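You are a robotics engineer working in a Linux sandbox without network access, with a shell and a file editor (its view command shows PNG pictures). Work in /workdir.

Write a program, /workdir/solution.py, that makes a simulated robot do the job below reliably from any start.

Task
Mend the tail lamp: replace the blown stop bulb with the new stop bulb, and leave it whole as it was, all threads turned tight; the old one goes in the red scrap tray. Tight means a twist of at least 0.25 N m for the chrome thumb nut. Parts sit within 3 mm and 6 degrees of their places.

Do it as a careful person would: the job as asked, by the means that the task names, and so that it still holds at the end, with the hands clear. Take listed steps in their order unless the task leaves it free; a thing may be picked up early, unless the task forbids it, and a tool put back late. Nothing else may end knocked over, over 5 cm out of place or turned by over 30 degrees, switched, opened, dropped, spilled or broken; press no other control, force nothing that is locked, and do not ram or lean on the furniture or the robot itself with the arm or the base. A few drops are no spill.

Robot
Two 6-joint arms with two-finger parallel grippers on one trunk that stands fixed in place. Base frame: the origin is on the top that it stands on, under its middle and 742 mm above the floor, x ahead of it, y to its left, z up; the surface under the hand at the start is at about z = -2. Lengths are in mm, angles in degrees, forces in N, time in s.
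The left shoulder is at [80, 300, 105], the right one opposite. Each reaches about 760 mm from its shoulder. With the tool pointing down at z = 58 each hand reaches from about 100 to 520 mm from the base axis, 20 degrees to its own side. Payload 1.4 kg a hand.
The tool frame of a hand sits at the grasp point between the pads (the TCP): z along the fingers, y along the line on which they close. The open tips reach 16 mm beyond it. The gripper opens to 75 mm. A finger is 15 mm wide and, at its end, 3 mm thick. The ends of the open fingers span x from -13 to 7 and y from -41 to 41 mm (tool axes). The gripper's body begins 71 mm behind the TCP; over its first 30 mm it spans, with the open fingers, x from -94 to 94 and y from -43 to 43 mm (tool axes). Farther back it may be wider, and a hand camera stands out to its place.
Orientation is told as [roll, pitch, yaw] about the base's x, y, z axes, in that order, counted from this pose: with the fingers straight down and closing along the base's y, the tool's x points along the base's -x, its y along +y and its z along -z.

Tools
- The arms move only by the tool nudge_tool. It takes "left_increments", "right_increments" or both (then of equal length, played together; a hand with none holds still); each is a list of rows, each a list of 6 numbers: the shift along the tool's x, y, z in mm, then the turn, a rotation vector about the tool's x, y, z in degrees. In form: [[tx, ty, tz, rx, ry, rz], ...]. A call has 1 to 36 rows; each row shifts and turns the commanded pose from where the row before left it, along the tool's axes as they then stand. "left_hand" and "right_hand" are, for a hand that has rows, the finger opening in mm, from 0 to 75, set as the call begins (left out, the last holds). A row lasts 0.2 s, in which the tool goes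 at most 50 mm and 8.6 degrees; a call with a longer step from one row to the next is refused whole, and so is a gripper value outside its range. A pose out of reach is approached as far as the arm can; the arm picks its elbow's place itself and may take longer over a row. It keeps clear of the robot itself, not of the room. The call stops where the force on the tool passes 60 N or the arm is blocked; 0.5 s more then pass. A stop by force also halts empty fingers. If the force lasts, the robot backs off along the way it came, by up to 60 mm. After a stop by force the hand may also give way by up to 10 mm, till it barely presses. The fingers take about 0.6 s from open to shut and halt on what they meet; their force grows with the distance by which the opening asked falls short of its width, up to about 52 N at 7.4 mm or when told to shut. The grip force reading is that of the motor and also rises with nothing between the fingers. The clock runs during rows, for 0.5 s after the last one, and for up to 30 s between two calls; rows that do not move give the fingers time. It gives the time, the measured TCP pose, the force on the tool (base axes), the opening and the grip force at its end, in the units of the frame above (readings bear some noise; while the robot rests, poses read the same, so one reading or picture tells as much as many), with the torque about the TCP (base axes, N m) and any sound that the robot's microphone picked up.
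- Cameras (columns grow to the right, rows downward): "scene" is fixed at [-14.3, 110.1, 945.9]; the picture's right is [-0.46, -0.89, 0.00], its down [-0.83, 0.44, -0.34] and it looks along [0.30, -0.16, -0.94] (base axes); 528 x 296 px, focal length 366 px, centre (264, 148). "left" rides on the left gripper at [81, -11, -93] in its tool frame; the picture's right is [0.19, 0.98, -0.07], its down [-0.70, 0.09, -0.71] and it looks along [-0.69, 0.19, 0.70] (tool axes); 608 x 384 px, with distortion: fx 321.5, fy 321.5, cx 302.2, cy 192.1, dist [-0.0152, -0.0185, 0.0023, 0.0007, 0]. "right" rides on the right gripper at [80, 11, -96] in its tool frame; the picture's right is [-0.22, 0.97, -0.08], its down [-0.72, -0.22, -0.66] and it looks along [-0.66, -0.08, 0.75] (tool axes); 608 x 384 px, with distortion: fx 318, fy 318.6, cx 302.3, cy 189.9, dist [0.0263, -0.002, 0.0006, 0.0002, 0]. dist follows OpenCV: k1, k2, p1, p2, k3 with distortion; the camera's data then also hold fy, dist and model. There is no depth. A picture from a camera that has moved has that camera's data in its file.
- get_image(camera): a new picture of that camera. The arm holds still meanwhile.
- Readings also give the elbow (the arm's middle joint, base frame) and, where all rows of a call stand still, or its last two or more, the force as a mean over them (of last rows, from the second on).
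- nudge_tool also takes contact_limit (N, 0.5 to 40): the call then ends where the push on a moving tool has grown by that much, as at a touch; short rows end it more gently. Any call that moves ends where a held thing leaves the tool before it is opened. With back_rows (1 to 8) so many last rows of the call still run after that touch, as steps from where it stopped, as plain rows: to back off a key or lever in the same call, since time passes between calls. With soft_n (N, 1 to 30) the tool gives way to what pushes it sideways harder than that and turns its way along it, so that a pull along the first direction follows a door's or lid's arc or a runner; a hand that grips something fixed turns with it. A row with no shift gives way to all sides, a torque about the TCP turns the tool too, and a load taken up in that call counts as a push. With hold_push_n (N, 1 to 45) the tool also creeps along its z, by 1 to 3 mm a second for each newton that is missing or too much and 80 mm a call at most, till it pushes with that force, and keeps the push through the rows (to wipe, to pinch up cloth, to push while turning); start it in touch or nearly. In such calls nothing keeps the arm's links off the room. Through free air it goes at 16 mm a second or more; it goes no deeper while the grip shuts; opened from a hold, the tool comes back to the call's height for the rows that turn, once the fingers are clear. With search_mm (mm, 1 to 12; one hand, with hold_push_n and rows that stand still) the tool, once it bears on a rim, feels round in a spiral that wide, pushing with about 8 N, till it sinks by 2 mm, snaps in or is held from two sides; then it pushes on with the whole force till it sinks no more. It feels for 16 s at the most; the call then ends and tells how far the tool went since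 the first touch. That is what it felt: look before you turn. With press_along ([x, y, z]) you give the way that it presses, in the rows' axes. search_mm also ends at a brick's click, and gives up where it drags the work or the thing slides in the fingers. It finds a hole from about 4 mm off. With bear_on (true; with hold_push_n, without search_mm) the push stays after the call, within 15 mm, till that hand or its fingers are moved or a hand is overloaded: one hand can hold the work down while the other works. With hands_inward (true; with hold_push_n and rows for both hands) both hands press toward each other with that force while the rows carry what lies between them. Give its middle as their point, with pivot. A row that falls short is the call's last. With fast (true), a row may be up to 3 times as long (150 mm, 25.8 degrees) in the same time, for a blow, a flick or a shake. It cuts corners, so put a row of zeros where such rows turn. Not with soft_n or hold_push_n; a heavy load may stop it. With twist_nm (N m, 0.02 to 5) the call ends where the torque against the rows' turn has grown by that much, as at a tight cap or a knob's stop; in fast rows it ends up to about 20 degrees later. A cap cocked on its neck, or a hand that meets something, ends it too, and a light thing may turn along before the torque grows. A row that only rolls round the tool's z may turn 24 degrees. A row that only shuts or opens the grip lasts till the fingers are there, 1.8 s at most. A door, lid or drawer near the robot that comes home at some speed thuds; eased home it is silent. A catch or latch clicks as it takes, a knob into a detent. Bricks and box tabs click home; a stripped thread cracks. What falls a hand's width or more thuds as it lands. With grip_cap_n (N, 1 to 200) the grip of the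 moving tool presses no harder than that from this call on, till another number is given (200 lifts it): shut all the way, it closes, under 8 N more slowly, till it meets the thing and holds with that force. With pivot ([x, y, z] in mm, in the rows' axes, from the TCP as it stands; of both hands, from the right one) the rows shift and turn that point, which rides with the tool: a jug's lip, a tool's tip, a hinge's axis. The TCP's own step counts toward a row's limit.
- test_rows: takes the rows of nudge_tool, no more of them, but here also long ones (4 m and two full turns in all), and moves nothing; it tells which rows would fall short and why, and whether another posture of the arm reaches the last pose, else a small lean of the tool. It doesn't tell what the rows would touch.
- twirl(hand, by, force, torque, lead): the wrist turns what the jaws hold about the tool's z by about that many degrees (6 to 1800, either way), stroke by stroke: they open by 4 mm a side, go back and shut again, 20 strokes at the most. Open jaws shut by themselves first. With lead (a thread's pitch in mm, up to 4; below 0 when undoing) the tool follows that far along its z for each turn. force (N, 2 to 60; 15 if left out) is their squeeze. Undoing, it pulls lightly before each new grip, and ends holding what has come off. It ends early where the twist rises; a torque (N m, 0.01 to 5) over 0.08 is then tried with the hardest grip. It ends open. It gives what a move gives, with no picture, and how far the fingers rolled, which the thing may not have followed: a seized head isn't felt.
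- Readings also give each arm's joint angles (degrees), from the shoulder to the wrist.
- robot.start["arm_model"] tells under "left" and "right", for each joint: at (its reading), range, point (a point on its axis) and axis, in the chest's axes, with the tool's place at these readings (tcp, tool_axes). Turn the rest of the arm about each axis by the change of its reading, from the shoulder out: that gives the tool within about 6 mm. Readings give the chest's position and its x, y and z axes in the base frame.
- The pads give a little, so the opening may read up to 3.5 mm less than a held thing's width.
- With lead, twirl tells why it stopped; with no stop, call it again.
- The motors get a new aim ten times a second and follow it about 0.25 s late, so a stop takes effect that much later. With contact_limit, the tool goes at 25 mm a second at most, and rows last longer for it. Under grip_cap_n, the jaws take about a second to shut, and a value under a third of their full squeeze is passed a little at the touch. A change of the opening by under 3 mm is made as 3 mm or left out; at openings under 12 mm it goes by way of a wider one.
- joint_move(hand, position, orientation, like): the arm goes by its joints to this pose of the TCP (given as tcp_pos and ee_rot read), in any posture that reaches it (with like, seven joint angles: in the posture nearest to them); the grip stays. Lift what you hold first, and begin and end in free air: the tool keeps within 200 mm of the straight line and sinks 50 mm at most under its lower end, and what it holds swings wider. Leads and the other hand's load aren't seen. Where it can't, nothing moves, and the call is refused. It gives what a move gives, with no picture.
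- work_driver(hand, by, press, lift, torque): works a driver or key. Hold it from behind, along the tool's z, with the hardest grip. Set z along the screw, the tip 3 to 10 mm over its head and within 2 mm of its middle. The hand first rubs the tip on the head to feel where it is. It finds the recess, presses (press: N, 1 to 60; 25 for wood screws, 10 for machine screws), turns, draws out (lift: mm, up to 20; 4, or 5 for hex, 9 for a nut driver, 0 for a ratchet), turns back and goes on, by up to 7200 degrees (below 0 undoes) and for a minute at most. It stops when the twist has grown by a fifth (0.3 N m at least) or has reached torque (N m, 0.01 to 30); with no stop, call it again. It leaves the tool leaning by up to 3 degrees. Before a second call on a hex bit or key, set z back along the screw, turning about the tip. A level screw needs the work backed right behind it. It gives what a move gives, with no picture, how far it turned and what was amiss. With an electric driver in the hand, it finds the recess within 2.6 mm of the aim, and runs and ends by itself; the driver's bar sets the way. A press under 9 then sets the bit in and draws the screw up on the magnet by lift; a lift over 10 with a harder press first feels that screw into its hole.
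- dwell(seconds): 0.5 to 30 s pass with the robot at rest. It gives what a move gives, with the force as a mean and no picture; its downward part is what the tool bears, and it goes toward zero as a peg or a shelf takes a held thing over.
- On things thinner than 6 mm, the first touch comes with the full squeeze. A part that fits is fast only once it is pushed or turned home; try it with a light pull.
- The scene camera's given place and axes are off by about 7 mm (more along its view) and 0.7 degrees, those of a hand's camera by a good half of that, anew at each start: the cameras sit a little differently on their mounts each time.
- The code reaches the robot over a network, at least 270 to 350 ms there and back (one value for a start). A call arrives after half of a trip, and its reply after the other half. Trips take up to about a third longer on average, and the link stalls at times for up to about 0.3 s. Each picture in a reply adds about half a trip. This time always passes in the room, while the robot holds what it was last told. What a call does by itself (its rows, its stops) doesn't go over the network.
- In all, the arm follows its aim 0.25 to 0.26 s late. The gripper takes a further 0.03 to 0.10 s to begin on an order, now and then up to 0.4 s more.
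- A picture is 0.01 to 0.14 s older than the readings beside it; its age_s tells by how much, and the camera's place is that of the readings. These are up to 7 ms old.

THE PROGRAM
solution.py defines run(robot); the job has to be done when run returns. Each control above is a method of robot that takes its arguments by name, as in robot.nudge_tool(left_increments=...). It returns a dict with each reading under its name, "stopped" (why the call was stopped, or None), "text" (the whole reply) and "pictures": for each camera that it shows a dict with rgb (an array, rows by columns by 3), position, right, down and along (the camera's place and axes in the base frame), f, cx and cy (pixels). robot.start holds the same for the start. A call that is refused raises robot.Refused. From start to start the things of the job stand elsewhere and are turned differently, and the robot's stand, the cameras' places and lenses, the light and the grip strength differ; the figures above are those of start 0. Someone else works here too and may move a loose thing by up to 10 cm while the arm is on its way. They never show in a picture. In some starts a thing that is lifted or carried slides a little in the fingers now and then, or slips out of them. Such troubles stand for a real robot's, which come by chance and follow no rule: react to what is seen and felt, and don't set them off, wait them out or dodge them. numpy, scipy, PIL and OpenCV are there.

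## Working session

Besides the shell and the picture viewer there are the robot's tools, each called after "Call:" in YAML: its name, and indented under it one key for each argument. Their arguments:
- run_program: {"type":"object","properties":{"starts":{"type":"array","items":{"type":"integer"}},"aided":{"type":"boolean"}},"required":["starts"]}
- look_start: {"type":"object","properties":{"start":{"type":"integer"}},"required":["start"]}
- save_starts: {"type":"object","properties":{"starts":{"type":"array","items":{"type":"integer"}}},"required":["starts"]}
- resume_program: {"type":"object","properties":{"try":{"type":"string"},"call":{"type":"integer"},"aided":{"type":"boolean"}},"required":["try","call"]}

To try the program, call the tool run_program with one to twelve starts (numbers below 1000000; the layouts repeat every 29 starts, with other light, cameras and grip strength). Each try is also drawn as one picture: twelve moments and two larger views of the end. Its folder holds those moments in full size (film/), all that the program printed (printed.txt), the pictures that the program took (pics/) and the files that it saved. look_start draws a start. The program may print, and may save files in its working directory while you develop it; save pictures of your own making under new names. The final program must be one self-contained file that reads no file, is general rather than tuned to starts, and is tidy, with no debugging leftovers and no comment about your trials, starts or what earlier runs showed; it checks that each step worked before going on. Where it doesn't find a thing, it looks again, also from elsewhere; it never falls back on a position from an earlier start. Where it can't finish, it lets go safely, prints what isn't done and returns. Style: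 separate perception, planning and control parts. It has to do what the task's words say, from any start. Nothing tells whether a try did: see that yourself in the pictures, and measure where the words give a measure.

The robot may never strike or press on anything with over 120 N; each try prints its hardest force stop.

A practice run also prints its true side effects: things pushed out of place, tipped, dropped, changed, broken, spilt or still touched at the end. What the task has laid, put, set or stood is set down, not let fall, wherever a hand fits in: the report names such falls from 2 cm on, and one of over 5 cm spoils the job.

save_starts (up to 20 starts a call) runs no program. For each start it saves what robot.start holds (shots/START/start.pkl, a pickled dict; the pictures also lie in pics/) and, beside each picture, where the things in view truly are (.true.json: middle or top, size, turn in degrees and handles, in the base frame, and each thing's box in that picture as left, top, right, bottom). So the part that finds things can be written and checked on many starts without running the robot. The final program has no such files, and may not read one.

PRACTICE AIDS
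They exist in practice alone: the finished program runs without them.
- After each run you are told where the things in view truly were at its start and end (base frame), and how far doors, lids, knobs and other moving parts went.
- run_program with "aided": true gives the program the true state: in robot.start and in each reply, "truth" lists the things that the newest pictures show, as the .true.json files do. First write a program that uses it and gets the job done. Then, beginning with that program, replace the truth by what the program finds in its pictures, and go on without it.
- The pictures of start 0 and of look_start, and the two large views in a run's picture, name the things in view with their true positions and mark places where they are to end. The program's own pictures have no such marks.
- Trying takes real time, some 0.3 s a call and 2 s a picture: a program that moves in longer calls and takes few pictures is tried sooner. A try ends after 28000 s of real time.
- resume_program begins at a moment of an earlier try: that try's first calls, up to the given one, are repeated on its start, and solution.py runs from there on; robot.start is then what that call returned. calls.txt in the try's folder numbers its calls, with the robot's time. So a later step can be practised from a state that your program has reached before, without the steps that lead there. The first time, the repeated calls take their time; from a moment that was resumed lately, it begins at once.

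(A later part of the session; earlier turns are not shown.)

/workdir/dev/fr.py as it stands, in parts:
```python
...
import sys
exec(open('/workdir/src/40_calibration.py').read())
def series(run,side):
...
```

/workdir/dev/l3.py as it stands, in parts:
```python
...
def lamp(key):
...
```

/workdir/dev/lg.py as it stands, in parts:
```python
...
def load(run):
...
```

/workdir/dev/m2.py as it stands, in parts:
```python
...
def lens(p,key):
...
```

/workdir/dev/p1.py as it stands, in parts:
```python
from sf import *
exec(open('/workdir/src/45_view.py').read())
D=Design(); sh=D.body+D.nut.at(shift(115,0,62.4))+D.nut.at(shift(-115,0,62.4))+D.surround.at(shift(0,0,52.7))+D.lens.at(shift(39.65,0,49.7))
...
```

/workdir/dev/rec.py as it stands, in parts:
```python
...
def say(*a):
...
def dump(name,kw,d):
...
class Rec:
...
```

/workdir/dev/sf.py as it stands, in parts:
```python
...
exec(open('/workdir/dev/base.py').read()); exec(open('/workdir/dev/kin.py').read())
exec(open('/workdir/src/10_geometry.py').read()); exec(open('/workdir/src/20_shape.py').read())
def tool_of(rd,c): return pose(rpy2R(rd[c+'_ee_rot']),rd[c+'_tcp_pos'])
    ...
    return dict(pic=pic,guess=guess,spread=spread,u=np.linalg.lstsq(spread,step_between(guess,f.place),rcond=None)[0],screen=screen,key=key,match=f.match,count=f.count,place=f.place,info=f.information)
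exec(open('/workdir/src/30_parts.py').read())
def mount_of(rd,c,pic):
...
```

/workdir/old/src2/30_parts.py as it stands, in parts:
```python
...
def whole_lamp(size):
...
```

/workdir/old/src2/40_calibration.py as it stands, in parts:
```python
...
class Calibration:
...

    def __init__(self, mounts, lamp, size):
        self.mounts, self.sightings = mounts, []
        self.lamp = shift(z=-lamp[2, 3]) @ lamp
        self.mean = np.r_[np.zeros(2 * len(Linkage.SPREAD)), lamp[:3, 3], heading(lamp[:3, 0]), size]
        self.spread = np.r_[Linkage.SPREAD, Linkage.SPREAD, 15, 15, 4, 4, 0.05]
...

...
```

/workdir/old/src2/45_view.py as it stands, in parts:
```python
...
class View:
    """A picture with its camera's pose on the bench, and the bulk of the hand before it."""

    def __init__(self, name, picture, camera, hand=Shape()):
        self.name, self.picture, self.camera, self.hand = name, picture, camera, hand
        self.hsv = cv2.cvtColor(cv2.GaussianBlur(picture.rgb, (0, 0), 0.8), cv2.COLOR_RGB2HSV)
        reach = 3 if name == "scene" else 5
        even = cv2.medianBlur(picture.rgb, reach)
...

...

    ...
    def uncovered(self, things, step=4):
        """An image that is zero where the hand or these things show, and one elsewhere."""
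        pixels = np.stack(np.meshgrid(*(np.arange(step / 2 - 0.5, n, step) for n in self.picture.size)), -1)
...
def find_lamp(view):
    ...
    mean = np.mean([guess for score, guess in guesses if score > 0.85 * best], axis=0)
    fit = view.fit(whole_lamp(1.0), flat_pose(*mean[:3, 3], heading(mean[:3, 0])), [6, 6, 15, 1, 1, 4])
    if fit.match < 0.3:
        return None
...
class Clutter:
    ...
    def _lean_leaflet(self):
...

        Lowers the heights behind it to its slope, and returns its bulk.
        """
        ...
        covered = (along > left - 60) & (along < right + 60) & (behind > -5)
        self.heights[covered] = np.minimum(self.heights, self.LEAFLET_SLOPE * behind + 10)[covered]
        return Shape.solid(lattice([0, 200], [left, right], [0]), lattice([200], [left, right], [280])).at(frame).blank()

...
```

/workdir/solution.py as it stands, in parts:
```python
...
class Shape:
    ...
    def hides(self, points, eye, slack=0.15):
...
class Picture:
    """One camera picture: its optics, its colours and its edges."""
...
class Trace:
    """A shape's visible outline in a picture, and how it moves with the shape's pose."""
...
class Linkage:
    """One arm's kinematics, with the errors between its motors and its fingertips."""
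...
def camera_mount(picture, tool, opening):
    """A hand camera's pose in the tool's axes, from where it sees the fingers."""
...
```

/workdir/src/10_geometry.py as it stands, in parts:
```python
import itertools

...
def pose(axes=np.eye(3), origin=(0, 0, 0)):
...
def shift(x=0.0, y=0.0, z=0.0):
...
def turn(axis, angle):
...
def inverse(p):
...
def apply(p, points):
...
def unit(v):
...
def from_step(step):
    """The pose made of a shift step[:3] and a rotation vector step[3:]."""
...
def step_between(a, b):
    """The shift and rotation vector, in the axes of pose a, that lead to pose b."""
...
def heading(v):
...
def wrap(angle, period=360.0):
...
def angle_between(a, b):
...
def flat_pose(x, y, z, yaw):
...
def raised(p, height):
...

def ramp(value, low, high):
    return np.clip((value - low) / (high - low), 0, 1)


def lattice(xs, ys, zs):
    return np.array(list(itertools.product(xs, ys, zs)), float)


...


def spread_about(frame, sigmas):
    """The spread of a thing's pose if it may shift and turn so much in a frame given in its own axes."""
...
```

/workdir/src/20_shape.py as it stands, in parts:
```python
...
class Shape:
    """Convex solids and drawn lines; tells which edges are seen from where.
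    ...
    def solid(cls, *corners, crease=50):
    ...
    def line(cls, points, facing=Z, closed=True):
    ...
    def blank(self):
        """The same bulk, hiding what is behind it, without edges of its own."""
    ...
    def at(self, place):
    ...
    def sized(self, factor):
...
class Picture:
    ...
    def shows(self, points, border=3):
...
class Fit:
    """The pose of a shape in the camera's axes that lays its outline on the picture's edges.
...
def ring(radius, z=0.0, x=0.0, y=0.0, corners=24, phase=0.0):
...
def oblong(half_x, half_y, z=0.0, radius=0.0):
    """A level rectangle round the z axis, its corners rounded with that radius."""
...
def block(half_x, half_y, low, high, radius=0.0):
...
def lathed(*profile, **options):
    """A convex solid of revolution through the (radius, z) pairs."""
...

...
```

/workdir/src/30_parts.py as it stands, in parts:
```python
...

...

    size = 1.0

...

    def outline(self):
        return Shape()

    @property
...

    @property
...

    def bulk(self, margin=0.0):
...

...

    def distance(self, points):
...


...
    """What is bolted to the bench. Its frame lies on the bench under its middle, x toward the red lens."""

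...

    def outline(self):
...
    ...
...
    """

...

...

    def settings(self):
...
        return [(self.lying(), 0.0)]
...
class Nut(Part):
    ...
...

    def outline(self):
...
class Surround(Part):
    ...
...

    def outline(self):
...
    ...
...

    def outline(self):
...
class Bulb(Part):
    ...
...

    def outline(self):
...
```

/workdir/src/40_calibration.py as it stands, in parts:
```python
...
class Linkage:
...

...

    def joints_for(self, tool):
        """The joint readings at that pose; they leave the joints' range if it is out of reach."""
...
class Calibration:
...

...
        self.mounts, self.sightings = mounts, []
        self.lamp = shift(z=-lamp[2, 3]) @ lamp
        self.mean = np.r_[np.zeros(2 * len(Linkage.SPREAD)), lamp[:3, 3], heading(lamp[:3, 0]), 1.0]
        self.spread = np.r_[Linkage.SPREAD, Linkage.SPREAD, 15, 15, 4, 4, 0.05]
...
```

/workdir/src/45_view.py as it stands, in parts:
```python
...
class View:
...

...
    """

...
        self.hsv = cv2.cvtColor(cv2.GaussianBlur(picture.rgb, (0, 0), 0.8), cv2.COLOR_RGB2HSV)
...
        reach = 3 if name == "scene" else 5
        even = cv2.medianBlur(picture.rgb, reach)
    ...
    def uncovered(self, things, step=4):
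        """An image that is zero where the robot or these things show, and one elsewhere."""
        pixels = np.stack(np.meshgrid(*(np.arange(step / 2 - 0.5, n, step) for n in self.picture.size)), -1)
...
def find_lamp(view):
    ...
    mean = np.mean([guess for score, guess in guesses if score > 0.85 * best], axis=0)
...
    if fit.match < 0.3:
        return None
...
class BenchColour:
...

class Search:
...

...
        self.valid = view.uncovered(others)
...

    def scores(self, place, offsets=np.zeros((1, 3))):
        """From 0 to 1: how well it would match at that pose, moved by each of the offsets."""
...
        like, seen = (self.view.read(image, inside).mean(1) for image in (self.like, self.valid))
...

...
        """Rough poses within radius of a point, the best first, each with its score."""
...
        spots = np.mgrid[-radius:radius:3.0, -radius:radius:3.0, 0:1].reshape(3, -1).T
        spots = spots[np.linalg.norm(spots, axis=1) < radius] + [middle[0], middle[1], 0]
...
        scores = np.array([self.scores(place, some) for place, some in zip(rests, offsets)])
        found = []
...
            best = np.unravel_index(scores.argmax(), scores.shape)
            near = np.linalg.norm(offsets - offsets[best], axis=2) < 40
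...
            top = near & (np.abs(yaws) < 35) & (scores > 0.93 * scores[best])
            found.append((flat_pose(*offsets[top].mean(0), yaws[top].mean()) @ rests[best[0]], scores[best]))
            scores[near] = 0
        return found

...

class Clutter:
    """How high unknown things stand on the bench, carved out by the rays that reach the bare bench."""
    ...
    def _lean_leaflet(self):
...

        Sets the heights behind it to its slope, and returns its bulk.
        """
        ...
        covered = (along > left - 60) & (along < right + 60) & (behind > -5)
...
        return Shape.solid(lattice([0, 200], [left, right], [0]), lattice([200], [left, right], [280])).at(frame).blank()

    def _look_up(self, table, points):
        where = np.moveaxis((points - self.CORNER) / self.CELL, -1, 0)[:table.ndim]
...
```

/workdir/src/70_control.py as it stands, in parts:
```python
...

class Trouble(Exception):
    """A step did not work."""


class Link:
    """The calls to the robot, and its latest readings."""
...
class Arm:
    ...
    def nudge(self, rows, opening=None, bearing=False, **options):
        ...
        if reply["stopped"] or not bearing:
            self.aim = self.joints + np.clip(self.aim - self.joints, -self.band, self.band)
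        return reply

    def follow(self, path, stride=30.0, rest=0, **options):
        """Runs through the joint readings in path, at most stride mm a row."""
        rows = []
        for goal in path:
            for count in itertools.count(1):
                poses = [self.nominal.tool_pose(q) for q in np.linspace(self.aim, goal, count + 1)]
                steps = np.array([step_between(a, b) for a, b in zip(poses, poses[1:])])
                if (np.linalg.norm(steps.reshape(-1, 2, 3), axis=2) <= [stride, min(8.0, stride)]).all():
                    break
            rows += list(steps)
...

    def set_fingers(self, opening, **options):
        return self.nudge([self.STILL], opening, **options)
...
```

```bash
cd /workdir
mkdir -p old/src2 && cp src/*.py old/src2/ && python3 - <<'E'
import re
s=open('src/30_parts.py').read()
head=s[:s.index('def lattice')]
body='''class Thing:
    """Something on the bench whose make is known. BOXES hold it; pose is None while its place is unknown."""

    size = 1.0

    def __init__(self, name, place=None):
        self.name, self.pose, self.design = name, place, self.outline()

    def outline(self):
        return Shape()

    @property
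    def shape(self):
        return self.design.sized(self.size)

    @property
    def boxes(self):
        return self.size * np.array(self.BOXES, float)

    def bulk(self, margin=0.0):
        return Shape(solids=[np.c_[np.vstack([-np.eye(3), np.eye(3)]), np.r_[low, -high] - margin]
                             for low, high in self.boxes])

    def cloud(self):
        return np.vstack([lattice(*(np.linspace(a, b, 2 + int((b - a) / 18)) for a, b in box.T)) for box in self.boxes])

    def distance(self, points):
        boxes = self.boxes
        beyond = np.abs(apply(inverse(self.pose), points)[..., None, :] - boxes.mean(1)) - np.ptp(boxes, axis=1) / 2
        return (np.linalg.norm(beyond.clip(0), axis=-1) + beyond.max(-1).clip(None, 0)).min(-1)


class Housing(Thing):
    """What is bolted to the bench. Its frame lies on the bench under its middle, x toward the red lens."""

    STUD_X, SOCKET_X, PLATE_TOP = 115.0, 39.65, 49.5
    BOXES = [((-125, -24, 0), (125, 24, PLATE_TOP)), ((7, -17, 0), (13, 17, 55)), ((66, -17, 0), (73, 17, 55)),
             ((69, -55, 0), (110, 55, 7)), ((-110, -55, 0), (-69, 55, 7)),
             ((112, -3, 0), (118, 3, 71)), ((-118, -3, 0), (-112, 3, 71))]

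    def outline(self):
        shape = block(124.7, 24.15, 43, self.PLATE_TOP, 16) + Shape.line(ring(16.95, self.PLATE_TOP, self.SOCKET_X))
        foot = Shape.line(oblong(19.9, 54.75, 3.2)) + block(13, 21, 0, 45).blank()
        foot += Shape.line(ring(5, 7.5, y=41.7)) + Shape.line(ring(5, 7.5, y=-41.7))
        stud = Shape.line(ring(11.1, 52.5)) + lathed((2.8, 52.5), (2.8, 70))
        rib = block(2.75, 17, self.PLATE_TOP, 54.7)
        for end in (1, -1):
            shape += foot.at(shift(end * 89.3)) + stud.at(shift(end * self.STUD_X))
            shape += rib.at(shift(self.SOCKET_X + end * 29.9))
        return shape


class Loose(Thing):
    """A thing that is searched for. Its frame lies in the middle of its underside.

    INSIDE are points within it, and AROUND points beside which the bench shows.
    It looks alike in WAYS turns about z, and is tried in steps of YAW_STEP.
    """

    WAYS, YAW_STEP = 2, 6
    seated, in_hand = False, None

    def colour(self, view):
        """An image that is one where its colour shows."""
        return 1 - view.coloured(355, 12, 0.55)

    def likeness(self, view, places):
        """From 0 to 1: whether its middle may be at these points, by marks of its own."""
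        return 1.0

    def lying(self):
        """Its pose at rest on the point of the bench under it."""
        return np.eye(4)

    def alike(self, place):
        return [place @ turn(Z, 360 * k / self.WAYS) for k in range(self.WAYS)]


class Tray(Loose):
    FLOOR = 4.0
    BOXES = [((-60, -49, 0), (60, 49, FLOOR)), ((-60, -49, 0), (-47, 49, 28)), ((47, -49, 0), (60, 49, 28)),
             ((-60, -49, 0), (60, -37, 28)), ((-60, 37, 0), (60, 49, 28))]
    INSIDE = lattice([0, -42, -21, 21, 42], [0, -33, 33], [20])
    AROUND = np.vstack([lattice([-76, 76], [-25, 0, 25], [12]), lattice([-36, -12, 12, 36], [-65, 65], [12])])

    def colour(self, view):
        return view.coloured(0, 20, 0.27)


class Part(Loose):
    """A piece of the lamp.

    The fingers take it across WIDTH with the force SQUEEZE, GRIP_HEIGHT above its underside, after
    opening by ROOM more. RISE above its seat it is clear of the lamp; ENTRY above it, it meets
    what holds it in place; LANDING above it, it comes to rest when it is put on.
    """

    ROOM, LANDING = 16.0, 0.0

    def __init__(self, name, housing, x, seated=True):
        self.housing, self.x, self.seated = housing, x, seated
        super().__init__(name, self.seat if seated else None)

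    @property
    def size(self):
        return self.housing.size

    @property
    def seat(self):
        return self.housing.pose @ shift(self.x * self.size, 0, self.SEAT_HEIGHT * self.size)

    @property
    def width(self):
        return self.WIDTH * self.size

    @property
    def opening(self):
        return min(self.width + self.ROOM, 75.0)

    def settings(self):
        """Poses in which it can be let go over a point, each with a cost."""
        return [(self.lying(), 0.0)]

    def grasps(self):
        """Poses of the tool in its frame, each with a cost and whether it can be seated so."""
        return [(shift(z=self.GRIP_HEIGHT - 10 + abs(pitch) / 10) @ turn(Y, pitch) @ shift(z=10) @ FINGERS_DOWN,
                 abs(pitch) / 4, True) for pitch in (0, -10, 10, -20, 20, -30)]


class Nut(Part):
    BOXES = [((-11.5, -11.5, 0), (11.5, 11.5, 14.9))]
    INSIDE = np.vstack([[0, 0, 8], ring(8.5, 14.9, corners=10), ring(6, 6, corners=6)])
    AROUND = ring(24, 7.5, corners=16)
    WAYS, YAW_STEP = 12, 360
    WIDTH, SQUEEZE, GRIP_HEIGHT, ROOM = 24.8, 30.0, 19.5, 14.0
    SEAT_HEIGHT, RISE, ENTRY, LANDING, PITCH = 61.7, 30.0, 10.5, 5.5, 0.9

    def outline(self):
        return lathed((12.4, 0), (12.1, 14.9)) + Shape.line(ring(3.04, 14.9)) + Shape.line(ring(3.04), -Z)


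class Surround(Part):
    BOXES = [((-129, -29, 0), (-77, 29, 9)), ((77, -29, 0), (129, 29, 9)),
             ((-77, -29, 0), (77, -23, 9)), ((-77, 23, 0), (77, 29, 9))]
    INSIDE = np.vstack([lattice([100, 86, 120, -86, -100, -120], [0, -17, 17], [9]),
                        lattice([-60, -20, 20, 60], [-26, 26], [5])])
    AROUND = np.vstack([lattice([-65, -40, 0, 40, 65], [-10, 10], [5]), lattice([-143, 143], [-12, 12], [5]),
                        lattice([-110, -60, 0, 60, 110], [-41, 41], [5])])
    YAW_STEP = 3
    WIDTH, SQUEEZE, GRIP_HEIGHT = 57.7, 40.0, 17.5
    SEAT_HEIGHT, RISE, ENTRY = 52.7, 46.0, 19.5

    def outline(self):
        holes = [Shape.line(ring(3.6, 9, end * Housing.STUD_X)) for end in (1, -1)]
        return sum(holes, block(130, 28.85, 0, 9, 20) + Shape.line(oblong(77.45, 23.4, 9)))


class Lens(Part):
    BOXES = [((-38, -24, 0), (38, 24, 37.45))]
    INSIDE = lattice([0, -29, 29], [0, -16, 16], [18, 4, 33])
    AROUND = np.vstack([lattice([-62, 62], [-15, 0, 15], [18]), lattice([-28, -10, 10, 28], [-48, 48], [18])])
    WIDTH, SQUEEZE, GRIP_HEIGHT, ROOM = 45.0, 20.0, 26.0, 20.0
    SEAT_HEIGHT, RISE, ENTRY = 49.6, 44.0, 6.0

    def outline(self):
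        dome = Shape.solid(oblong(36.5, 23.35, 0, 7.1), oblong(36, 21.9, 32.7, 7.1), oblong(32.9, 19, 37.45, 5.1),
                           crease=100)
        return dome + Shape.line(oblong(38.6, 25.9, 0.7, 2.7))

    def colour(self, view):
        return view.coloured(0, 20, 0.5)


class Bulb(Part):
    """Its frame lies in the middle of its glass, z away from its cap."""

    GLASS, CAP, LENGTH, LYING_TILT = 11.9, 7.37, 31.5, 81.0
    BOXES = [((-10, -10, -14), (10, 10, 10)), ((-7, -7, -LENGTH), (7, 7, -14))]
    INSIDE = np.vstack([lattice([0], [0, -6, 6], [0, -6, 6]), lattice([0], [-3, 3], [-15, -19, -23, -26, -28])])
    AROUND = np.vstack([lattice([0], [-22, 22], [-8, 3]), lattice([0], [-16, 16], [-30, -21, 16]),
                        lattice([0], [-6, 6], [-42, 22])])
    WAYS, YAW_STEP = 24, 10
    WIDTH, SQUEEZE, ROOM = 23.8, 24.0, 13.0
    SEAT_HEIGHT, RISE, ENTRY, LANDING = 65.5, 34.0, 15.5, 10.0

    def outline(self):
        angles = np.radians(np.arange(-30, 90, 15))
        glass = lathed((7.25, -13.9), *zip(self.GLASS * np.cos(angles), self.GLASS * np.sin(angles)), crease=89)
        return glass + lathed((9.5, -11.3), (9.5, -14.4)) + lathed((self.CAP, -14.4), (self.CAP, -self.LENGTH))

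    def lying(self):
        return shift(z=self.GLASS * self.size) @ turn(Y, self.LYING_TILT)

    def settings(self):
        leaning = [(shift(z=self.size * (self.LENGTH * np.cos(a) + self.CAP * np.sin(a))) @ turn(Y, np.degrees(a)),
                    8 - 6 * a) for a in np.radians([45, 32, 20])]
        return super().settings() + leaning

    def alike(self, place):
        return super().alike(place) if place[2, 2] > 0.98 else [place]

    def grasps(self):
        """From above, or slanting so that a lying bulb can be stood up, or askew to get at it in a corner."""
        grasps = [(turn(Z, flip) @ turn(Y, pitch) @ shift(z=5.5) @ FINGERS_DOWN, abs(pitch) / 4, True)
                  for pitch in (0, -12, -24) for flip in (0, 180)]
        for slant, roll, skew, flip in itertools.product((48, 53, 58, 68, 81, 96, 111), (0, 15, -15), (0, 20, -20),
                                                         (0, 180)):
            grasp = turn(Z, roll) @ turn(Y, -slant) @ turn(Z, flip + skew) @ shift(z=7 + abs(roll) / 6)
            seats = slant < 60 and not (roll or skew or flip)
            cost = abs(slant - 53) / 20 if seats else abs(slant - 81) / 30 + abs(roll) / 5 + abs(skew) / 10
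            grasps.append((grasp @ FINGERS_DOWN, 12 + cost, seats))
        return grasps


class NewBulb(Bulb):
    def likeness(self, view, places):
        """Its glass is paler than the bench."""
        glass, bench = (np.median(view.read(view.pallor, places[:, None] + ring(radius, corners=8)), axis=1)
                        for radius in (5, 24))
        return ramp(glass / (bench + 1), 1.3, 1.8)


'''
open('src/30_parts.py','w').write(head+body)
g=open('src/10_geometry.py').read()
g=g.replace('''def spread_about''','''def lattice(xs, ys, zs):
    return np.array(list(itertools.product(xs, ys, zs)), float)


def distance_to_rod(points, a, b, radius):
    along = ((points - a) @ (b - a) / ((b - a) @ (b - a))).clip(0, 1)
    return np.linalg.norm(points - a - along[..., None] * (b - a), axis=-1) - radius


def spread_about''')
open('src/10_geometry.py','w').write(g)
h=open('src/20_shape.py').read()
h+='''def rod(a, b, radius):
    """The bulk round the line from a to b."""
    normals = unit(np.delete(lattice(*[(-1, 0, 1)] * 3), 13, axis=0))
    return Shape(solids=[np.c_[normals, -np.maximum(normals @ a, normals @ b) - radius]])


'''
open('src/20_shape.py','w').write(h)
c=open('src/40_calibration.py').read()
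c=c.replace('''    def joints_for(self, tool):''','''    def rods(self, q):
        """The column, upper arm, forearm and hand, each as two ends and a radius."""
        leans = self.leans(q + self.deviation(q))
        links = self.LINKS[:, None] * np.c_[np.sin(leans), np.zeros(3), np.cos(leans)]
        points = np.cumsum([[0, 0, -105], [self.SHOULDER_OUT, 0, 105], links[0], links[1], 2.6 * links[2]], axis=0)
        points = apply(self.foot @ turn(Z, self.sense * (q[0] + self.errors[0])), points)
        return list(zip(points, points[1:], (47, 42, 42, 65)))

    def joints_for(self, tool):''')
c=c.replace('def __init__(self, mounts, lamp, size):','def __init__(self, mounts, lamp):').replace('heading(lamp[:3, 0]), size]','heading(lamp[:3, 0]), 1.0]')
open('src/40_calibration.py','w').write(c)

v=open('src/45_view.py').read()
v=v.replace('''def ramp(value, low, high):
    return np.clip((value - low) / (high - low), 0, 1)


''','')
v=v.replace('''    """A picture with its camera's pose on the bench, and the bulk of the hand before it."""

    def __init__(self, name, picture, camera, hand=Shape()):
        self.name, self.picture, self.camera, self.hand = name, picture, camera, hand
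        self.hsv = cv2.cvtColor(cv2.GaussianBlur(picture.rgb, (0, 0), 0.8), cv2.COLOR_RGB2HSV)
''','''    """A picture with its camera's pose on the bench.

    robot is the robot's bulk in the camera's axes, and joints are those of the arm that bears the camera.
    """

    def __init__(self, name, picture, camera, robot=Shape(), joints=None):
        self.name, self.picture, self.camera, self.robot, self.joints = name, picture, camera, robot, joints
        self.hsv = cv2.cvtColor(cv2.GaussianBlur(picture.rgb, (0, 0), 0.8), cv2.COLOR_RGB2HSV)
        self.pallor = self.hsv[..., 2] * (1 - self.hsv[..., 1])
''').replace('self.hand','self.robot').replace('where the hand or these things','where the robot or these things')
v=v.replace('''    fit = view.fit(whole_lamp(1.0), flat_pose(*mean[:3, 3], heading(mean[:3, 0])), [6, 6, 15, 1, 1, 4])
''','''    fit = view.fit(Lamp(np.eye(4)).shape(), flat_pose(*mean[:3, 3], heading(mean[:3, 0])), [6, 6, 15, 1, 1, 4])
''')
a=v.index('class Search:'); b=v.index('class Clutter:')
v=v[:a]+'''class Search:
    """Looks for one loose thing in one view, by its colour and its figure against the bench."""

    def __init__(self, view, thing, bare, others):
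        """bare is the image of the bare bench, others the bulk of the other things."""
        self.view, self.thing, self.others = view, thing, others
        self.valid = view.uncovered(others)
        self.like, self.bare = self.valid * thing.colour(view) * (1 - bare), self.valid * bare
        self.inside, self.around = thing.size * thing.INSIDE, thing.size * thing.AROUND

    def scores(self, place, offsets=np.zeros((1, 3))):
        """From 0 to 1: how well it would match at that pose, moved by each of the offsets."""
        inside, around = (offsets[:, None] + apply(place, points) for points in (self.inside, self.around))
        like, seen = (self.view.read(image, inside).mean(1) for image in (self.like, self.valid))
        bare, rim = (self.view.read(image, around).mean(1) for image in (self.bare, self.valid))
        return ((like / (seen + 0.03) * (bare + 0.02) / (rim + 0.05)) ** 2 * ramp(seen, 0.15, 0.5)
                * self.thing.likeness(self.view, offsets + place[:3, 3]))

    def candidates(self, middle, radius):
        """Rough poses within radius of a point, the best first, each with its score."""
        rest = self.thing.lying()
        spots = np.mgrid[-radius:radius:3.0, -radius:radius:3.0, 0:1].reshape(3, -1).T
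        spots = spots[np.linalg.norm(spots, axis=1) < radius] + [middle[0], middle[1], 0]
        heart = spots + apply(rest, self.inside[0]) * Z
        spots = spots[(self.view.read(self.like, heart) > 0.6) & (spots[:, 0] > 20)]
        if np.ptp(self.inside[:, 1]) < 25:
            spots = spots[self.view.read(self.valid - self.bare, spots[:, None] + ring(30, 10)).mean(1) < 0.55]
        spots = spots[np.random.default_rng(0).permutation(len(spots))[:1200]]
        rests = [turn(Z, yaw) @ rest for yaw in range(0, 360, self.thing.YAW_STEP)]
        offsets = np.array([spots - apply(place, self.inside[0]) * (X + Y) for place in rests])
        scores = np.array([self.scores(place, some) for place, some in zip(rests, offsets)])
        found = []
        while len(found) < 3 and scores.max(initial=0) > 0.25:
            best = np.unravel_index(scores.argmax(), scores.shape)
            near = np.linalg.norm(offsets - offsets[best], axis=2) < 40
            yaws = wrap((np.arange(len(rests)) - best[0]) * self.thing.YAW_STEP)[:, None] + 0 * scores
            top = near & (np.abs(yaws) < 35) & (scores > 0.93 * scores[best])
            found.append((flat_pose(*offsets[top].mean(0), yaws[top].mean()) @ rests[best[0]], scores[best]))
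            scores[near] = 0
        return found

    def confirm(self, guess):
        """Its exact pose near a guess, or None if it isn't there."""
        if len(self.thing.design.edges):
            spread = spread_about(inverse(pose(guess[:3, :3])), [3, 3, 1.5, 0.3, 0.3, min(self.thing.YAW_STEP, 8)])
            fit = self.view.fit(self.thing.shape, guess, spread[:, :5 if self.thing.YAW_STEP == 360 else 6], self.others)
            if fit.match < 0.3:
                return None
            guess = fit.pose
        return guess if self.scores(guess)[0] > 0.3 else None

    def find(self, middle, radius):
        found = sorted(self.candidates(middle, radius), key=lambda c: distance(c[0], shift(*middle)) / 600 - c[1])
        poses = (self.confirm(guess) for guess, _ in found)
        return next((place for place in poses if place is not None), None)


'''+v[b:]
v=v.replace('''        self.heights[covered] = np.minimum(self.heights, self.LEAFLET_SLOPE * behind + 10)[covered]
''','''        slope = self.LEAFLET_SLOPE * behind + 10
        self.heights[covered] = np.minimum(self.heights, slope)[covered]
        covered &= (along > left) & (along < right) & (behind > 5)
        self.heights[covered], self.bare[covered] = slope[covered], False
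''').replace('Lowers the heights behind','Sets the heights behind')
open('src/45_view.py','w').write(v)
E
cat >> src/30_parts.py <<'E'
class Lamp:
    """The housing and all its parts."""

    def __init__(self, place):
        housing = self.housing = Housing("lamp", place)
        self.nuts = [Nut("nut at the red end", housing, Housing.STUD_X),
                     Nut("nut at the amber end", housing, -Housing.STUD_X)]
        self.surround = Surround("surround", housing, 0)
        self.lens = Lens("red lens", housing, Housing.SOCKET_X)
        self.amber_lens = Lens("amber lens", housing, -Housing.SOCKET_X)
        self.old_bulb = Bulb("blown bulb", housing, Housing.SOCKET_X)
        self.new_bulb = NewBulb("new bulb", housing, Housing.SOCKET_X, seated=False)
        self.parts = self.nuts + [self.surround, self.lens, self.amber_lens, self.old_bulb, self.new_bulb]

    def shape(self):
        """The housing with what is seated on it, in its own frame."""
        back = inverse(self.housing.pose)
        return sum((part.shape.at(back @ part.pose) for part in self.parts if part.seated), self.housing.shape)

    def resize(self, size):
        offsets = {part: inverse(part.seat) @ part.pose for part in self.parts if part.seated}
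        self.housing.size = size
        for part, offset in offsets.items():
            part.pose = part.seat @ offset


E
cat > src/50_bench.py <<'E'
# ======================================================================
# Perception: all that is known of the bench
# ======================================================================

class Bench:
    """Keeps track of the hands, the lamp, the loose things and the clutter, picture by picture."""

    def __init__(self, mounts, lamp):
        self.calibration = Calibration(mounts, lamp)
        self.lamp, self.tray = Lamp(self.calibration.lamp), Tray("scrap tray")
        self.colours, self.clutter = {}, None

    def things(self, but=None):
        """The things whose places are known, other than what a hand holds."""
        return [thing for thing in [self.lamp.housing, self.tray] + self.lamp.parts
                if thing is not but and thing.pose is not None and thing.in_hand is None]

    def bulk(self, but=None, margin=0.0):
        return sum((thing.bulk(margin).at(thing.pose) for thing in self.things(but)), Shape())

    def mast(self):
        """The camera mast between the arms, as rods."""
        foot, collar, top = apply(self.calibration.stand, [[0, 0, 0], [0, 0, 55], [-30, 0, 500]])
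        return [(foot, collar, 48), (collar, top, 30)]

    def scene_view(self, picture, joints):
        """The fixed camera's view, set right by where it shows the lamp."""
        view = View("scene", picture, self.calibration.stand @ picture.stated)
        fit = view.fit(self.lamp.shape(), self.lamp.housing.pose, [15, 15, 0.01, 0.01, 0.01, 1])
        if fit.match > 0.3:
            view.camera = self.lamp.housing.pose @ inverse(fit.place)
        rods = self.mast() + [r for side in SIDES for r in self.calibration.linkages[side].rods(joints[side])]
        view.robot = sum((rod(a, b, radius + 10) for a, b, radius in rods), Shape()).at(inverse(view.camera))
        return view

    def hand_view(self, side, picture, joints, opening, load):
        linkages, mount = self.calibration.linkages, self.calibration.mounts[side]
        camera = linkages[side].tool_pose(joints[side]) @ mount
        hand = hand_bulk(opening) + (load.bulk(1.5).at(load.in_hand) if load else Shape())
        rods = self.mast() + [r for s in SIDES for r in linkages[s].rods(joints[s])[:2 if s == side else 4]]
        body = sum((rod(*r) for r in rods if distance_to_rod(camera[:3, 3], *r) > 25), Shape())
        return View(side, picture, camera, hand.at(inverse(mount)) + body.at(inverse(camera)), joints[side])

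    def fit_lamp(self, view):
        return Fit(view.picture, self.lamp.shape(), *self.calibration.expect(view.name, view.joints), view.robot)

    def sight(self, view):
        """Learns what it can from the lamp in a hand's view; returns the tool's present play."""
        fit, play = self.fit_lamp(view), np.zeros(6)
        if fit.match > 0.4 and fit.count > 60:
            play = self.calibration.add(view.name, view.joints, fit)
            self.lamp.resize(self.calibration.size)
        self.place_camera(view, play)
        return play

    def place_camera(self, view, play=np.zeros(6)):
        tool = self.calibration.linkages[view.name].tool_pose(view.joints) @ from_step(play)
        view.camera = tool @ self.calibration.mounts[view.name]

    def calibrate(self, views):
        """Takes in the first views, the plainest one first."""
        fits = [self.fit_lamp(view) for view in views]
        for index in np.argsort([(0.35 - fit.match) * fit.count for fit in fits]):
            self.sight(views[index])
        for view in views:
            self.place_camera(view)

    def learn_colours(self, views):
        for name in {view.name for view in views}:
            self.colours[name] = BenchColour([view for view in views if view.name == name], self.bulk())

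    def map_clutter(self, views):
        self.clutter = Clutter(views, self.colours, self.bulk(margin=3))

    def search(self, thing, view):
        others = self.bulk(but=thing, margin=1) + self.clutter.leaflet
        return Search(view, thing, self.colours[view.name].bare(view), others)

    def leads(self, thing, views):
        """Points where the views show something like the thing, the likeliest first."""
        found = [c for view in views for c in self.search(thing, view).candidates((200, 0), 640)]
        leads = []
        while found:
            best, _ = max(found, key=lambda c: sum(score ** 3 for place, score in found if distance(place, c[0]) < 30))
            leads.append(best[:3, 3])
            found = [c for c in found if distance(c[0], best) > 50]
        return leads

    def follow_load(self, part, view):
        """Finds how a part lies in the fingers now; tells whether it was seen."""
        tool = view.camera @ inverse(self.calibration.mounts[view.name])
        pads = inverse(part.in_hand) @ shift(z=9)
        fits = [view.fit(part.shape, tool @ part.in_hand, part.steadied(spread_about(pads, np.multiply(part.SLACK, k))),
                         self.bulk()) for k in (1, [3, 1, 3, 1, 4, 1])]
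        best = fits[1] if fits[1].merit > fits[0].merit + 0.03 else fits[0]
        if best.match > 0.3:
            part.in_hand = inverse(tool) @ best.pose
        return best.match > 0.3

    def see_in_seat(self, part, view, height):
        """The pose of a part that should be about so high above its seat, or None if it isn't seen there."""
        spread = part.steadied(np.diag(part.PLAY))
        fit = view.fit(part.shape, raised(part.seat, height), spread, self.bulk(but=part))
        return fit.pose if fit.match > 0.3 else None

    def is_bare(self, view, points):
        """Whether nothing shows on the bench at those of the points that are in sight."""
        valid = view.uncovered(self.bulk(margin=2))
        covered = view.read(valid * (1 - self.colours[view.name].bare(view)), points)
        return (covered > 0.7).sum() < 3 + 0.03 * len(points)


E
python3 - <<'E'
s=open('/workdir/src/30_parts.py').read()
s=s.replace('''what holds it in place; LANDING above it, it comes to rest when it is put on.
''','''what holds it in place; LANDING above it, it comes to rest when it is put on.
    It may lie off by SLACK in the fingers and by PLAY in its seat.
''')
s=s.replace('''    def settings(self):
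        """Poses in which''','''    def steadied(self, spread):
        """That spread without any turn about its axis, if it is round."""
        return spread * np.c_[[1, 1, 1, 1, 1, self.WAYS == 2]]

    def settings(self):
        """Poses in which''')
s=s.replace('''61.7, 30.0, 10.5, 5.5, 0.9
''','''61.7, 30.0, 10.5, 5.5, 0.9
    SLACK, PLAY = (1.2, 0.5, 1.2, 0.7, 2, 0.1), (0.5, 0.5, 2.5, 0.7, 0.7, 0)
''').replace('''52.7, 46.0, 19.5
''','''52.7, 46.0, 19.5
    SLACK, PLAY = (1.5, 0.5, 1.2, 0.7, 1.5, 0.7), (0.7, 0.7, 3, 1, 1, 0.4)
''').replace('''49.6, 44.0, 6.0
''','''49.6, 44.0, 6.0
    SLACK, PLAY = (1.5, 0.5, 1.2, 1, 2, 1), (1.5, 1.5, 2.5, 2.5, 2.5, 2)
''').replace('''65.5, 34.0, 15.5, 10.0
''','''65.5, 34.0, 15.5, 10.0
    SLACK, PLAY = (1.2, 0.5, 1.2, 4, 4, 4), (1, 1, 4, 3, 3, 0)
''')
open('/workdir/src/30_parts.py','w').write(s)
E
```

```text
(no output)
```

```bash
cd /workdir && sed -i 's/^import itertools$/import functools\nimport itertools\nfrom collections import namedtuple/' src/10_geometry.py && cat > src/60_planning.py <<'E'
# ======================================================================
# Planning
# ======================================================================

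REST = np.array([-55.0, -15, 106, 86, 90, 0])

# How a part is to be taken: by which arm, from which of its alike poses, with which grasp, and where to.
Carry = namedtuple("Carry", "cost side start grasp goals")


class Trouble(Exception):
    """A step did not work, or no way to do it was found."""


@functools.lru_cache(maxsize=None)
def hand_balls(side, opening):
    """Balls (x, y, z, radius) that cover a hand and its camera, in the tool's axes."""
    balls = [(x, y, z, 22) for x, y, z in lattice((-72, -44, -14), (-21, 21), (-93, -125))]
    balls += [(-44, 0, -166, 36), (30, 0, -100, 14), (58, 0, -103, 15), (86, 17 if side == "right" else -17, -108, 16)]
    for z, back, thick in ((16, -4, 3), (2, -15, 5), (-13, -29, 7), (-35, -50, 16), (-56, -76, 24), (-72, -94, 24)):
        across = np.outer([1, -1], [opening / 2, opening / 2 + thick]).ravel()
        balls += [(*point, 0) for point in lattice(np.linspace(7, back, 2 + (7 - back) // 16), across, [z])]
    return np.array(balls)


class Stroke:
    """The arc through which one hand turns a nut, anticlockwise as yaws rise."""

    def __init__(self, nut, side, grasp, yaws):
        self.nut, self.side, self.grasp, self.yaws = nut, side, grasp, yaws

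    def tool(self, yaw, height):
        return raised(self.nut.seat, height) @ turn(Z, yaw) @ self.grasp


class Planner:
    """Chooses postures, routes, grasps and places for one arm, while the other is at REST."""

    def __init__(self, bench):
        self.bench = bench

    def linkage(self, side):
        return self.bench.calibration.linkages[side]

    def gaps(self, side, q, opening, load=None, ignore=None):
        """How far each piece of the hand and of its load is from the nearest obstacle."""
        balls = hand_balls(side, round(opening))
        if load:
            balls = np.vstack([balls, np.pad(apply(load.in_hand, load.cloud()), ((0, 0), (0, 1)))])
        points = apply(self.linkage(side).tool_pose(q), balls[:, :3])
        idle = self.linkage(SIDES[side == "right"])
        rods = self.linkage(side).rods(q)[:2] + idle.rods(REST) + self.bench.mast()
        gaps = [points[:, 2] + 4, self.bench.clutter.distance(points) + 1]
        gaps += [distance_to_rod(points, *r) - 3 for r in rods]
        gaps += [thing.distance(points) for thing in self.bench.things(but=ignore)]
        return np.min(gaps, axis=0) - balls[:, 3]

    def effort(self, side, tools, opening, ignore=None):
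        """The cost of holding the tool at each of these poses; infinite if that can't be done."""
        postures = [self.linkage(side).joints_for(tool) for tool in tools]
        leeway = min(min(self.linkage(side).leeway(q), 98 - q[0], (q[2] - 24) / 3) for q in postures)
        if leeway < 2.5:
            return np.inf
        cost = 30 / leeway
        for q in postures:
            gaps = self.gaps(side, q, opening, ignore=ignore)
            if gaps.min() < 0:
                return np.inf
            cost += 1.5 * np.sqrt(np.sum(ramp(-gaps, -14, 0) ** 4))
        return cost

    def handling(self, side, part, tool):
        """The cost of coming straight down to a part and leaving straight up."""
        return self.effort(side, [tool, raised(tool, part.RISE)], part.opening, part)

    def lifted(self, side, q, height):
        """The posture with the fingers that much higher, pointing outward as far as the wrist needs."""
        linkage = self.linkage(side)
        tool = raised(linkage.tool_pose(q), height)
        across = unit(np.cross(tool[:3, 3] - linkage.foot[:3, 3], Z))
        postures = (linkage.joints_for(pose(turn(across, pitch)[:3, :3] @ tool[:3, :3], tool[:3, 3]))
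                    for pitch in range(0, 50, 5))
        return next((p for p in postures if linkage.leeway(p) > 1), q)

    def route(self, side, start, goal, opening, load):
        """Postures to pass, the goal last."""
        def drawn_in(q, roll):
            return np.r_[q[0], 0, 80, 80, 90, roll]

        def cost(route):
            length, closest = 0, []
            for a, b in zip([start] + route, route):
                span = np.linalg.norm((b - a) * [6, 6, 5, 3, 2.5, 1.8])
                length += span + 30
                closest += [self.gaps(side, q, opening, load).min() for q in np.linspace(a, b, 2 + int(span / 14))]
            closest = np.array(closest)
            if closest.min() < min(3, closest[0] - 1.5, closest[-1] - 1.5):
                return np.inf
            return length + 3 * np.sum((16 - closest).clip(0) ** 2)

        routes = [[goal]]
        for height in (30, 65, 110):
            up, over = self.lifted(side, start, height), self.lifted(side, goal, height)
            routes += [[up, goal], [over, goal], [up, over, goal]]
        up, over = self.lifted(side, start, 40), self.lifted(side, goal, 40)
        routes += [[up, drawn_in(start, start[5]), drawn_in(goal, goal[5]), over, goal],
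                   [drawn_in(start, start[5]), drawn_in(goal, goal[5]), goal]]
        best, least = None, np.inf
        for route in routes:
            bound = np.linalg.norm(np.diff([start] + route, axis=0) * [6, 6, 5, 3, 2.5, 1.8], axis=1).sum()
            if bound + 30 * len(route) < least:
                best, least = min((best, least), (route, cost(route)), key=lambda choice: choice[1])
        if best is None:
            raise Trouble("the hand has no free way")
        return best

    def viewpoint(self, side, point, thing, yaw=0):
        """The cost and the tool's pose for a clear look at a point, from about that side."""
        outward = heading(point - self.linkage(side).foot[:3, 3])
        others = self.bench.bulk(but=thing)
        choices = sorted((abs(turned - yaw) / 15 + abs(pitch - 8) / 8 + back / 25, turned, pitch, back)
                         for turned in range(-105, 106, 35) for pitch in (-12, 8, 22, 36, 50) for back in (65, 100, 150))
        best = np.inf, None
        for cost, turned, pitch, back in choices:
            if cost >= best[0]:
                break
            tool = flat_pose(*point, outward) @ turn(Y, -pitch) @ turn(Z, turned) @ FINGERS_DOWN @ shift(28, 0, -back)
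            eye = apply(tool, self.bench.calibration.mounts[side][:3, 3])
            cost += 30 * others.hides(point + ring(18, corners=8), eye).mean() + 2 * self.effort(side, [tool], 75)
            if cost < best[0]:
                best = cost, tool
        return best

    def destination(self, side, part, grasp, goals, limit=np.inf):
        """The cost and the best of the goals, which are poses with costs, for a part held in that grasp."""
        best = np.inf, None
        for goal, cost in sorted(goals, key=lambda choice: choice[1]):
            if cost >= min(best[0], limit):
                break
            cost += self.handling(side, part, goal @ grasp)
            if cost < best[0]:
                best = cost, goal
        return best

    def direct_carry(self, part, start, goals, seating, endings=None):
        """The best way to take a part at start to one of the goals in one go. endings keeps costs for reuse."""
        best, endings = Carry(np.inf, None, None, None, goals), {} if endings is None else endings
        grasps = sorted((g for g in part.grasps() if g[2] or not seating), key=lambda g: g[1])
        for (number, (grasp, own, _)), side in itertools.product(enumerate(grasps), SIDES):
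            if own + endings.get((number, side), 0) >= best.cost:
                continue
            cost, place = self.destination(side, part, grasp, [(p, own) for p in part.alike(start)], best.cost)
            if cost < best.cost:
                if (number, side) not in endings:
                    endings[number, side] = self.destination(side, part, grasp, goals)[0]
                if cost + endings[number, side] < best.cost:
                    best = Carry(cost + endings[number, side], side, place, grasp, goals)
        return best

    def carry(self, part, goals, seating):
        """As direct_carry; where that fails, the goals are places from which it will work."""
        carry = self.direct_carry(part, part.pose, goals, seating)
        if carry.side is None:
            carry = self.direct_carry(part, part.pose, self.stopovers(part, goals, seating), False)
        if carry.side is None:
            elsewhere = [spot for spot in self.spots(part, goals[0][0]) if distance(spot[0], part.pose) > 60]
            carry = self.direct_carry(part, part.pose, elsewhere, False)
        if carry.side is None:
            raise Trouble(f"the {part.name} can't be reached")
        return carry

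    def stopovers(self, part, goals, seating):
        """Places on the bench from which the part can be taken to the goals."""
        endings = {}
        spots = [(spot, cost + self.direct_carry(part, spot, goals, seating, endings).cost)
                 for spot, cost in self.spots(part, goals[0][0], apart=70, count=14)]
        return [spot for spot in spots if spot[1] < np.inf]

    def spots(self, part, near, reserved=(), apart=25, count=30):
        """Poses with costs in which the part can be put by on the bare bench, clear of the reserved points."""
        floor = self.bench.clutter.points[:, :, 0]
        room = [self.bench.clutter.room(floor) - 5]
        room += [thing.distance(floor + 3 * Z) - thing.ELBOW_ROOM for thing in self.bench.things(but=part)]
        room += [distance_to_rod(floor, *r) - 35 for r in self.bench.mast()[:1] + [self.linkage(s).rods(REST)[0] for s in SIDES]]
        room += [np.linalg.norm((floor - point)[..., :2], axis=2) - 10 for point in reserved]
        room = np.min(room, axis=0)
        middles = floor[(room > 20) & (floor[..., 0] > 95)]
        reach = np.min([np.linalg.norm((middles - self.linkage(s).foot[:3, 3])[:, :2], axis=1) for s in SIDES], axis=0)
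        spots = []
        for yaw in range(0, 360, 15 if part.WAYS == 2 else 30):
            rest = turn(Z, heading(part.seat[:3, 0]) + yaw) @ part.lying()
            least = self.bench.clutter.look_up(room, middles[:, None] + apply(rest, part.cloud())).min(1)
            costs = (np.linalg.norm((middles - near[:3, 3])[:, :2], axis=1) / 40 + (40 - least).clip(0) ** 2 / 60
                     + (np.abs(reach - 290) - 80).clip(0) / 15 + np.where(least < 12, np.inf, 0))
            for _ in range(count):
                if costs.min(initial=np.inf) == np.inf:
                    break
                middle = middles[costs.argmin()]
                spots.append((shift(*middle) @ rest, costs.min()))
                costs[np.linalg.norm(middles - middle, axis=1) < apart] = np.inf
        return spots

    def stroke(self, nut):
        """The longest easy arc in which a hand can turn the nut."""
        best, least = None, np.inf
        for (grasp, own, _), side in itertools.product(nut.grasps(), SIDES):
            costs = np.tile([self.handling(side, nut, nut.seat @ turn(Z, yaw) @ grasp) for yaw in range(0, 360, 10)], 2)
            for first, count in itertools.product(range(36), range(3, 21)):
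                cost = 3 * own + costs[first:first + count + 1].max() + 200 / count
                if cost < least:
                    yaws = np.linspace(first, first + count, 2 + int(count / 0.72)) * 10
                    best, least = Stroke(nut, side, grasp, yaws), cost
        if best is None:
            raise Trouble(f"no hand can turn the {nut.name}")
        return best


E
python3 - <<'E'
s=open('/workdir/src/30_parts.py').read()
s=s.replace('''    """Something on the bench whose make is known. BOXES hold it; pose is None while its place is unknown."""

    size = 1.0
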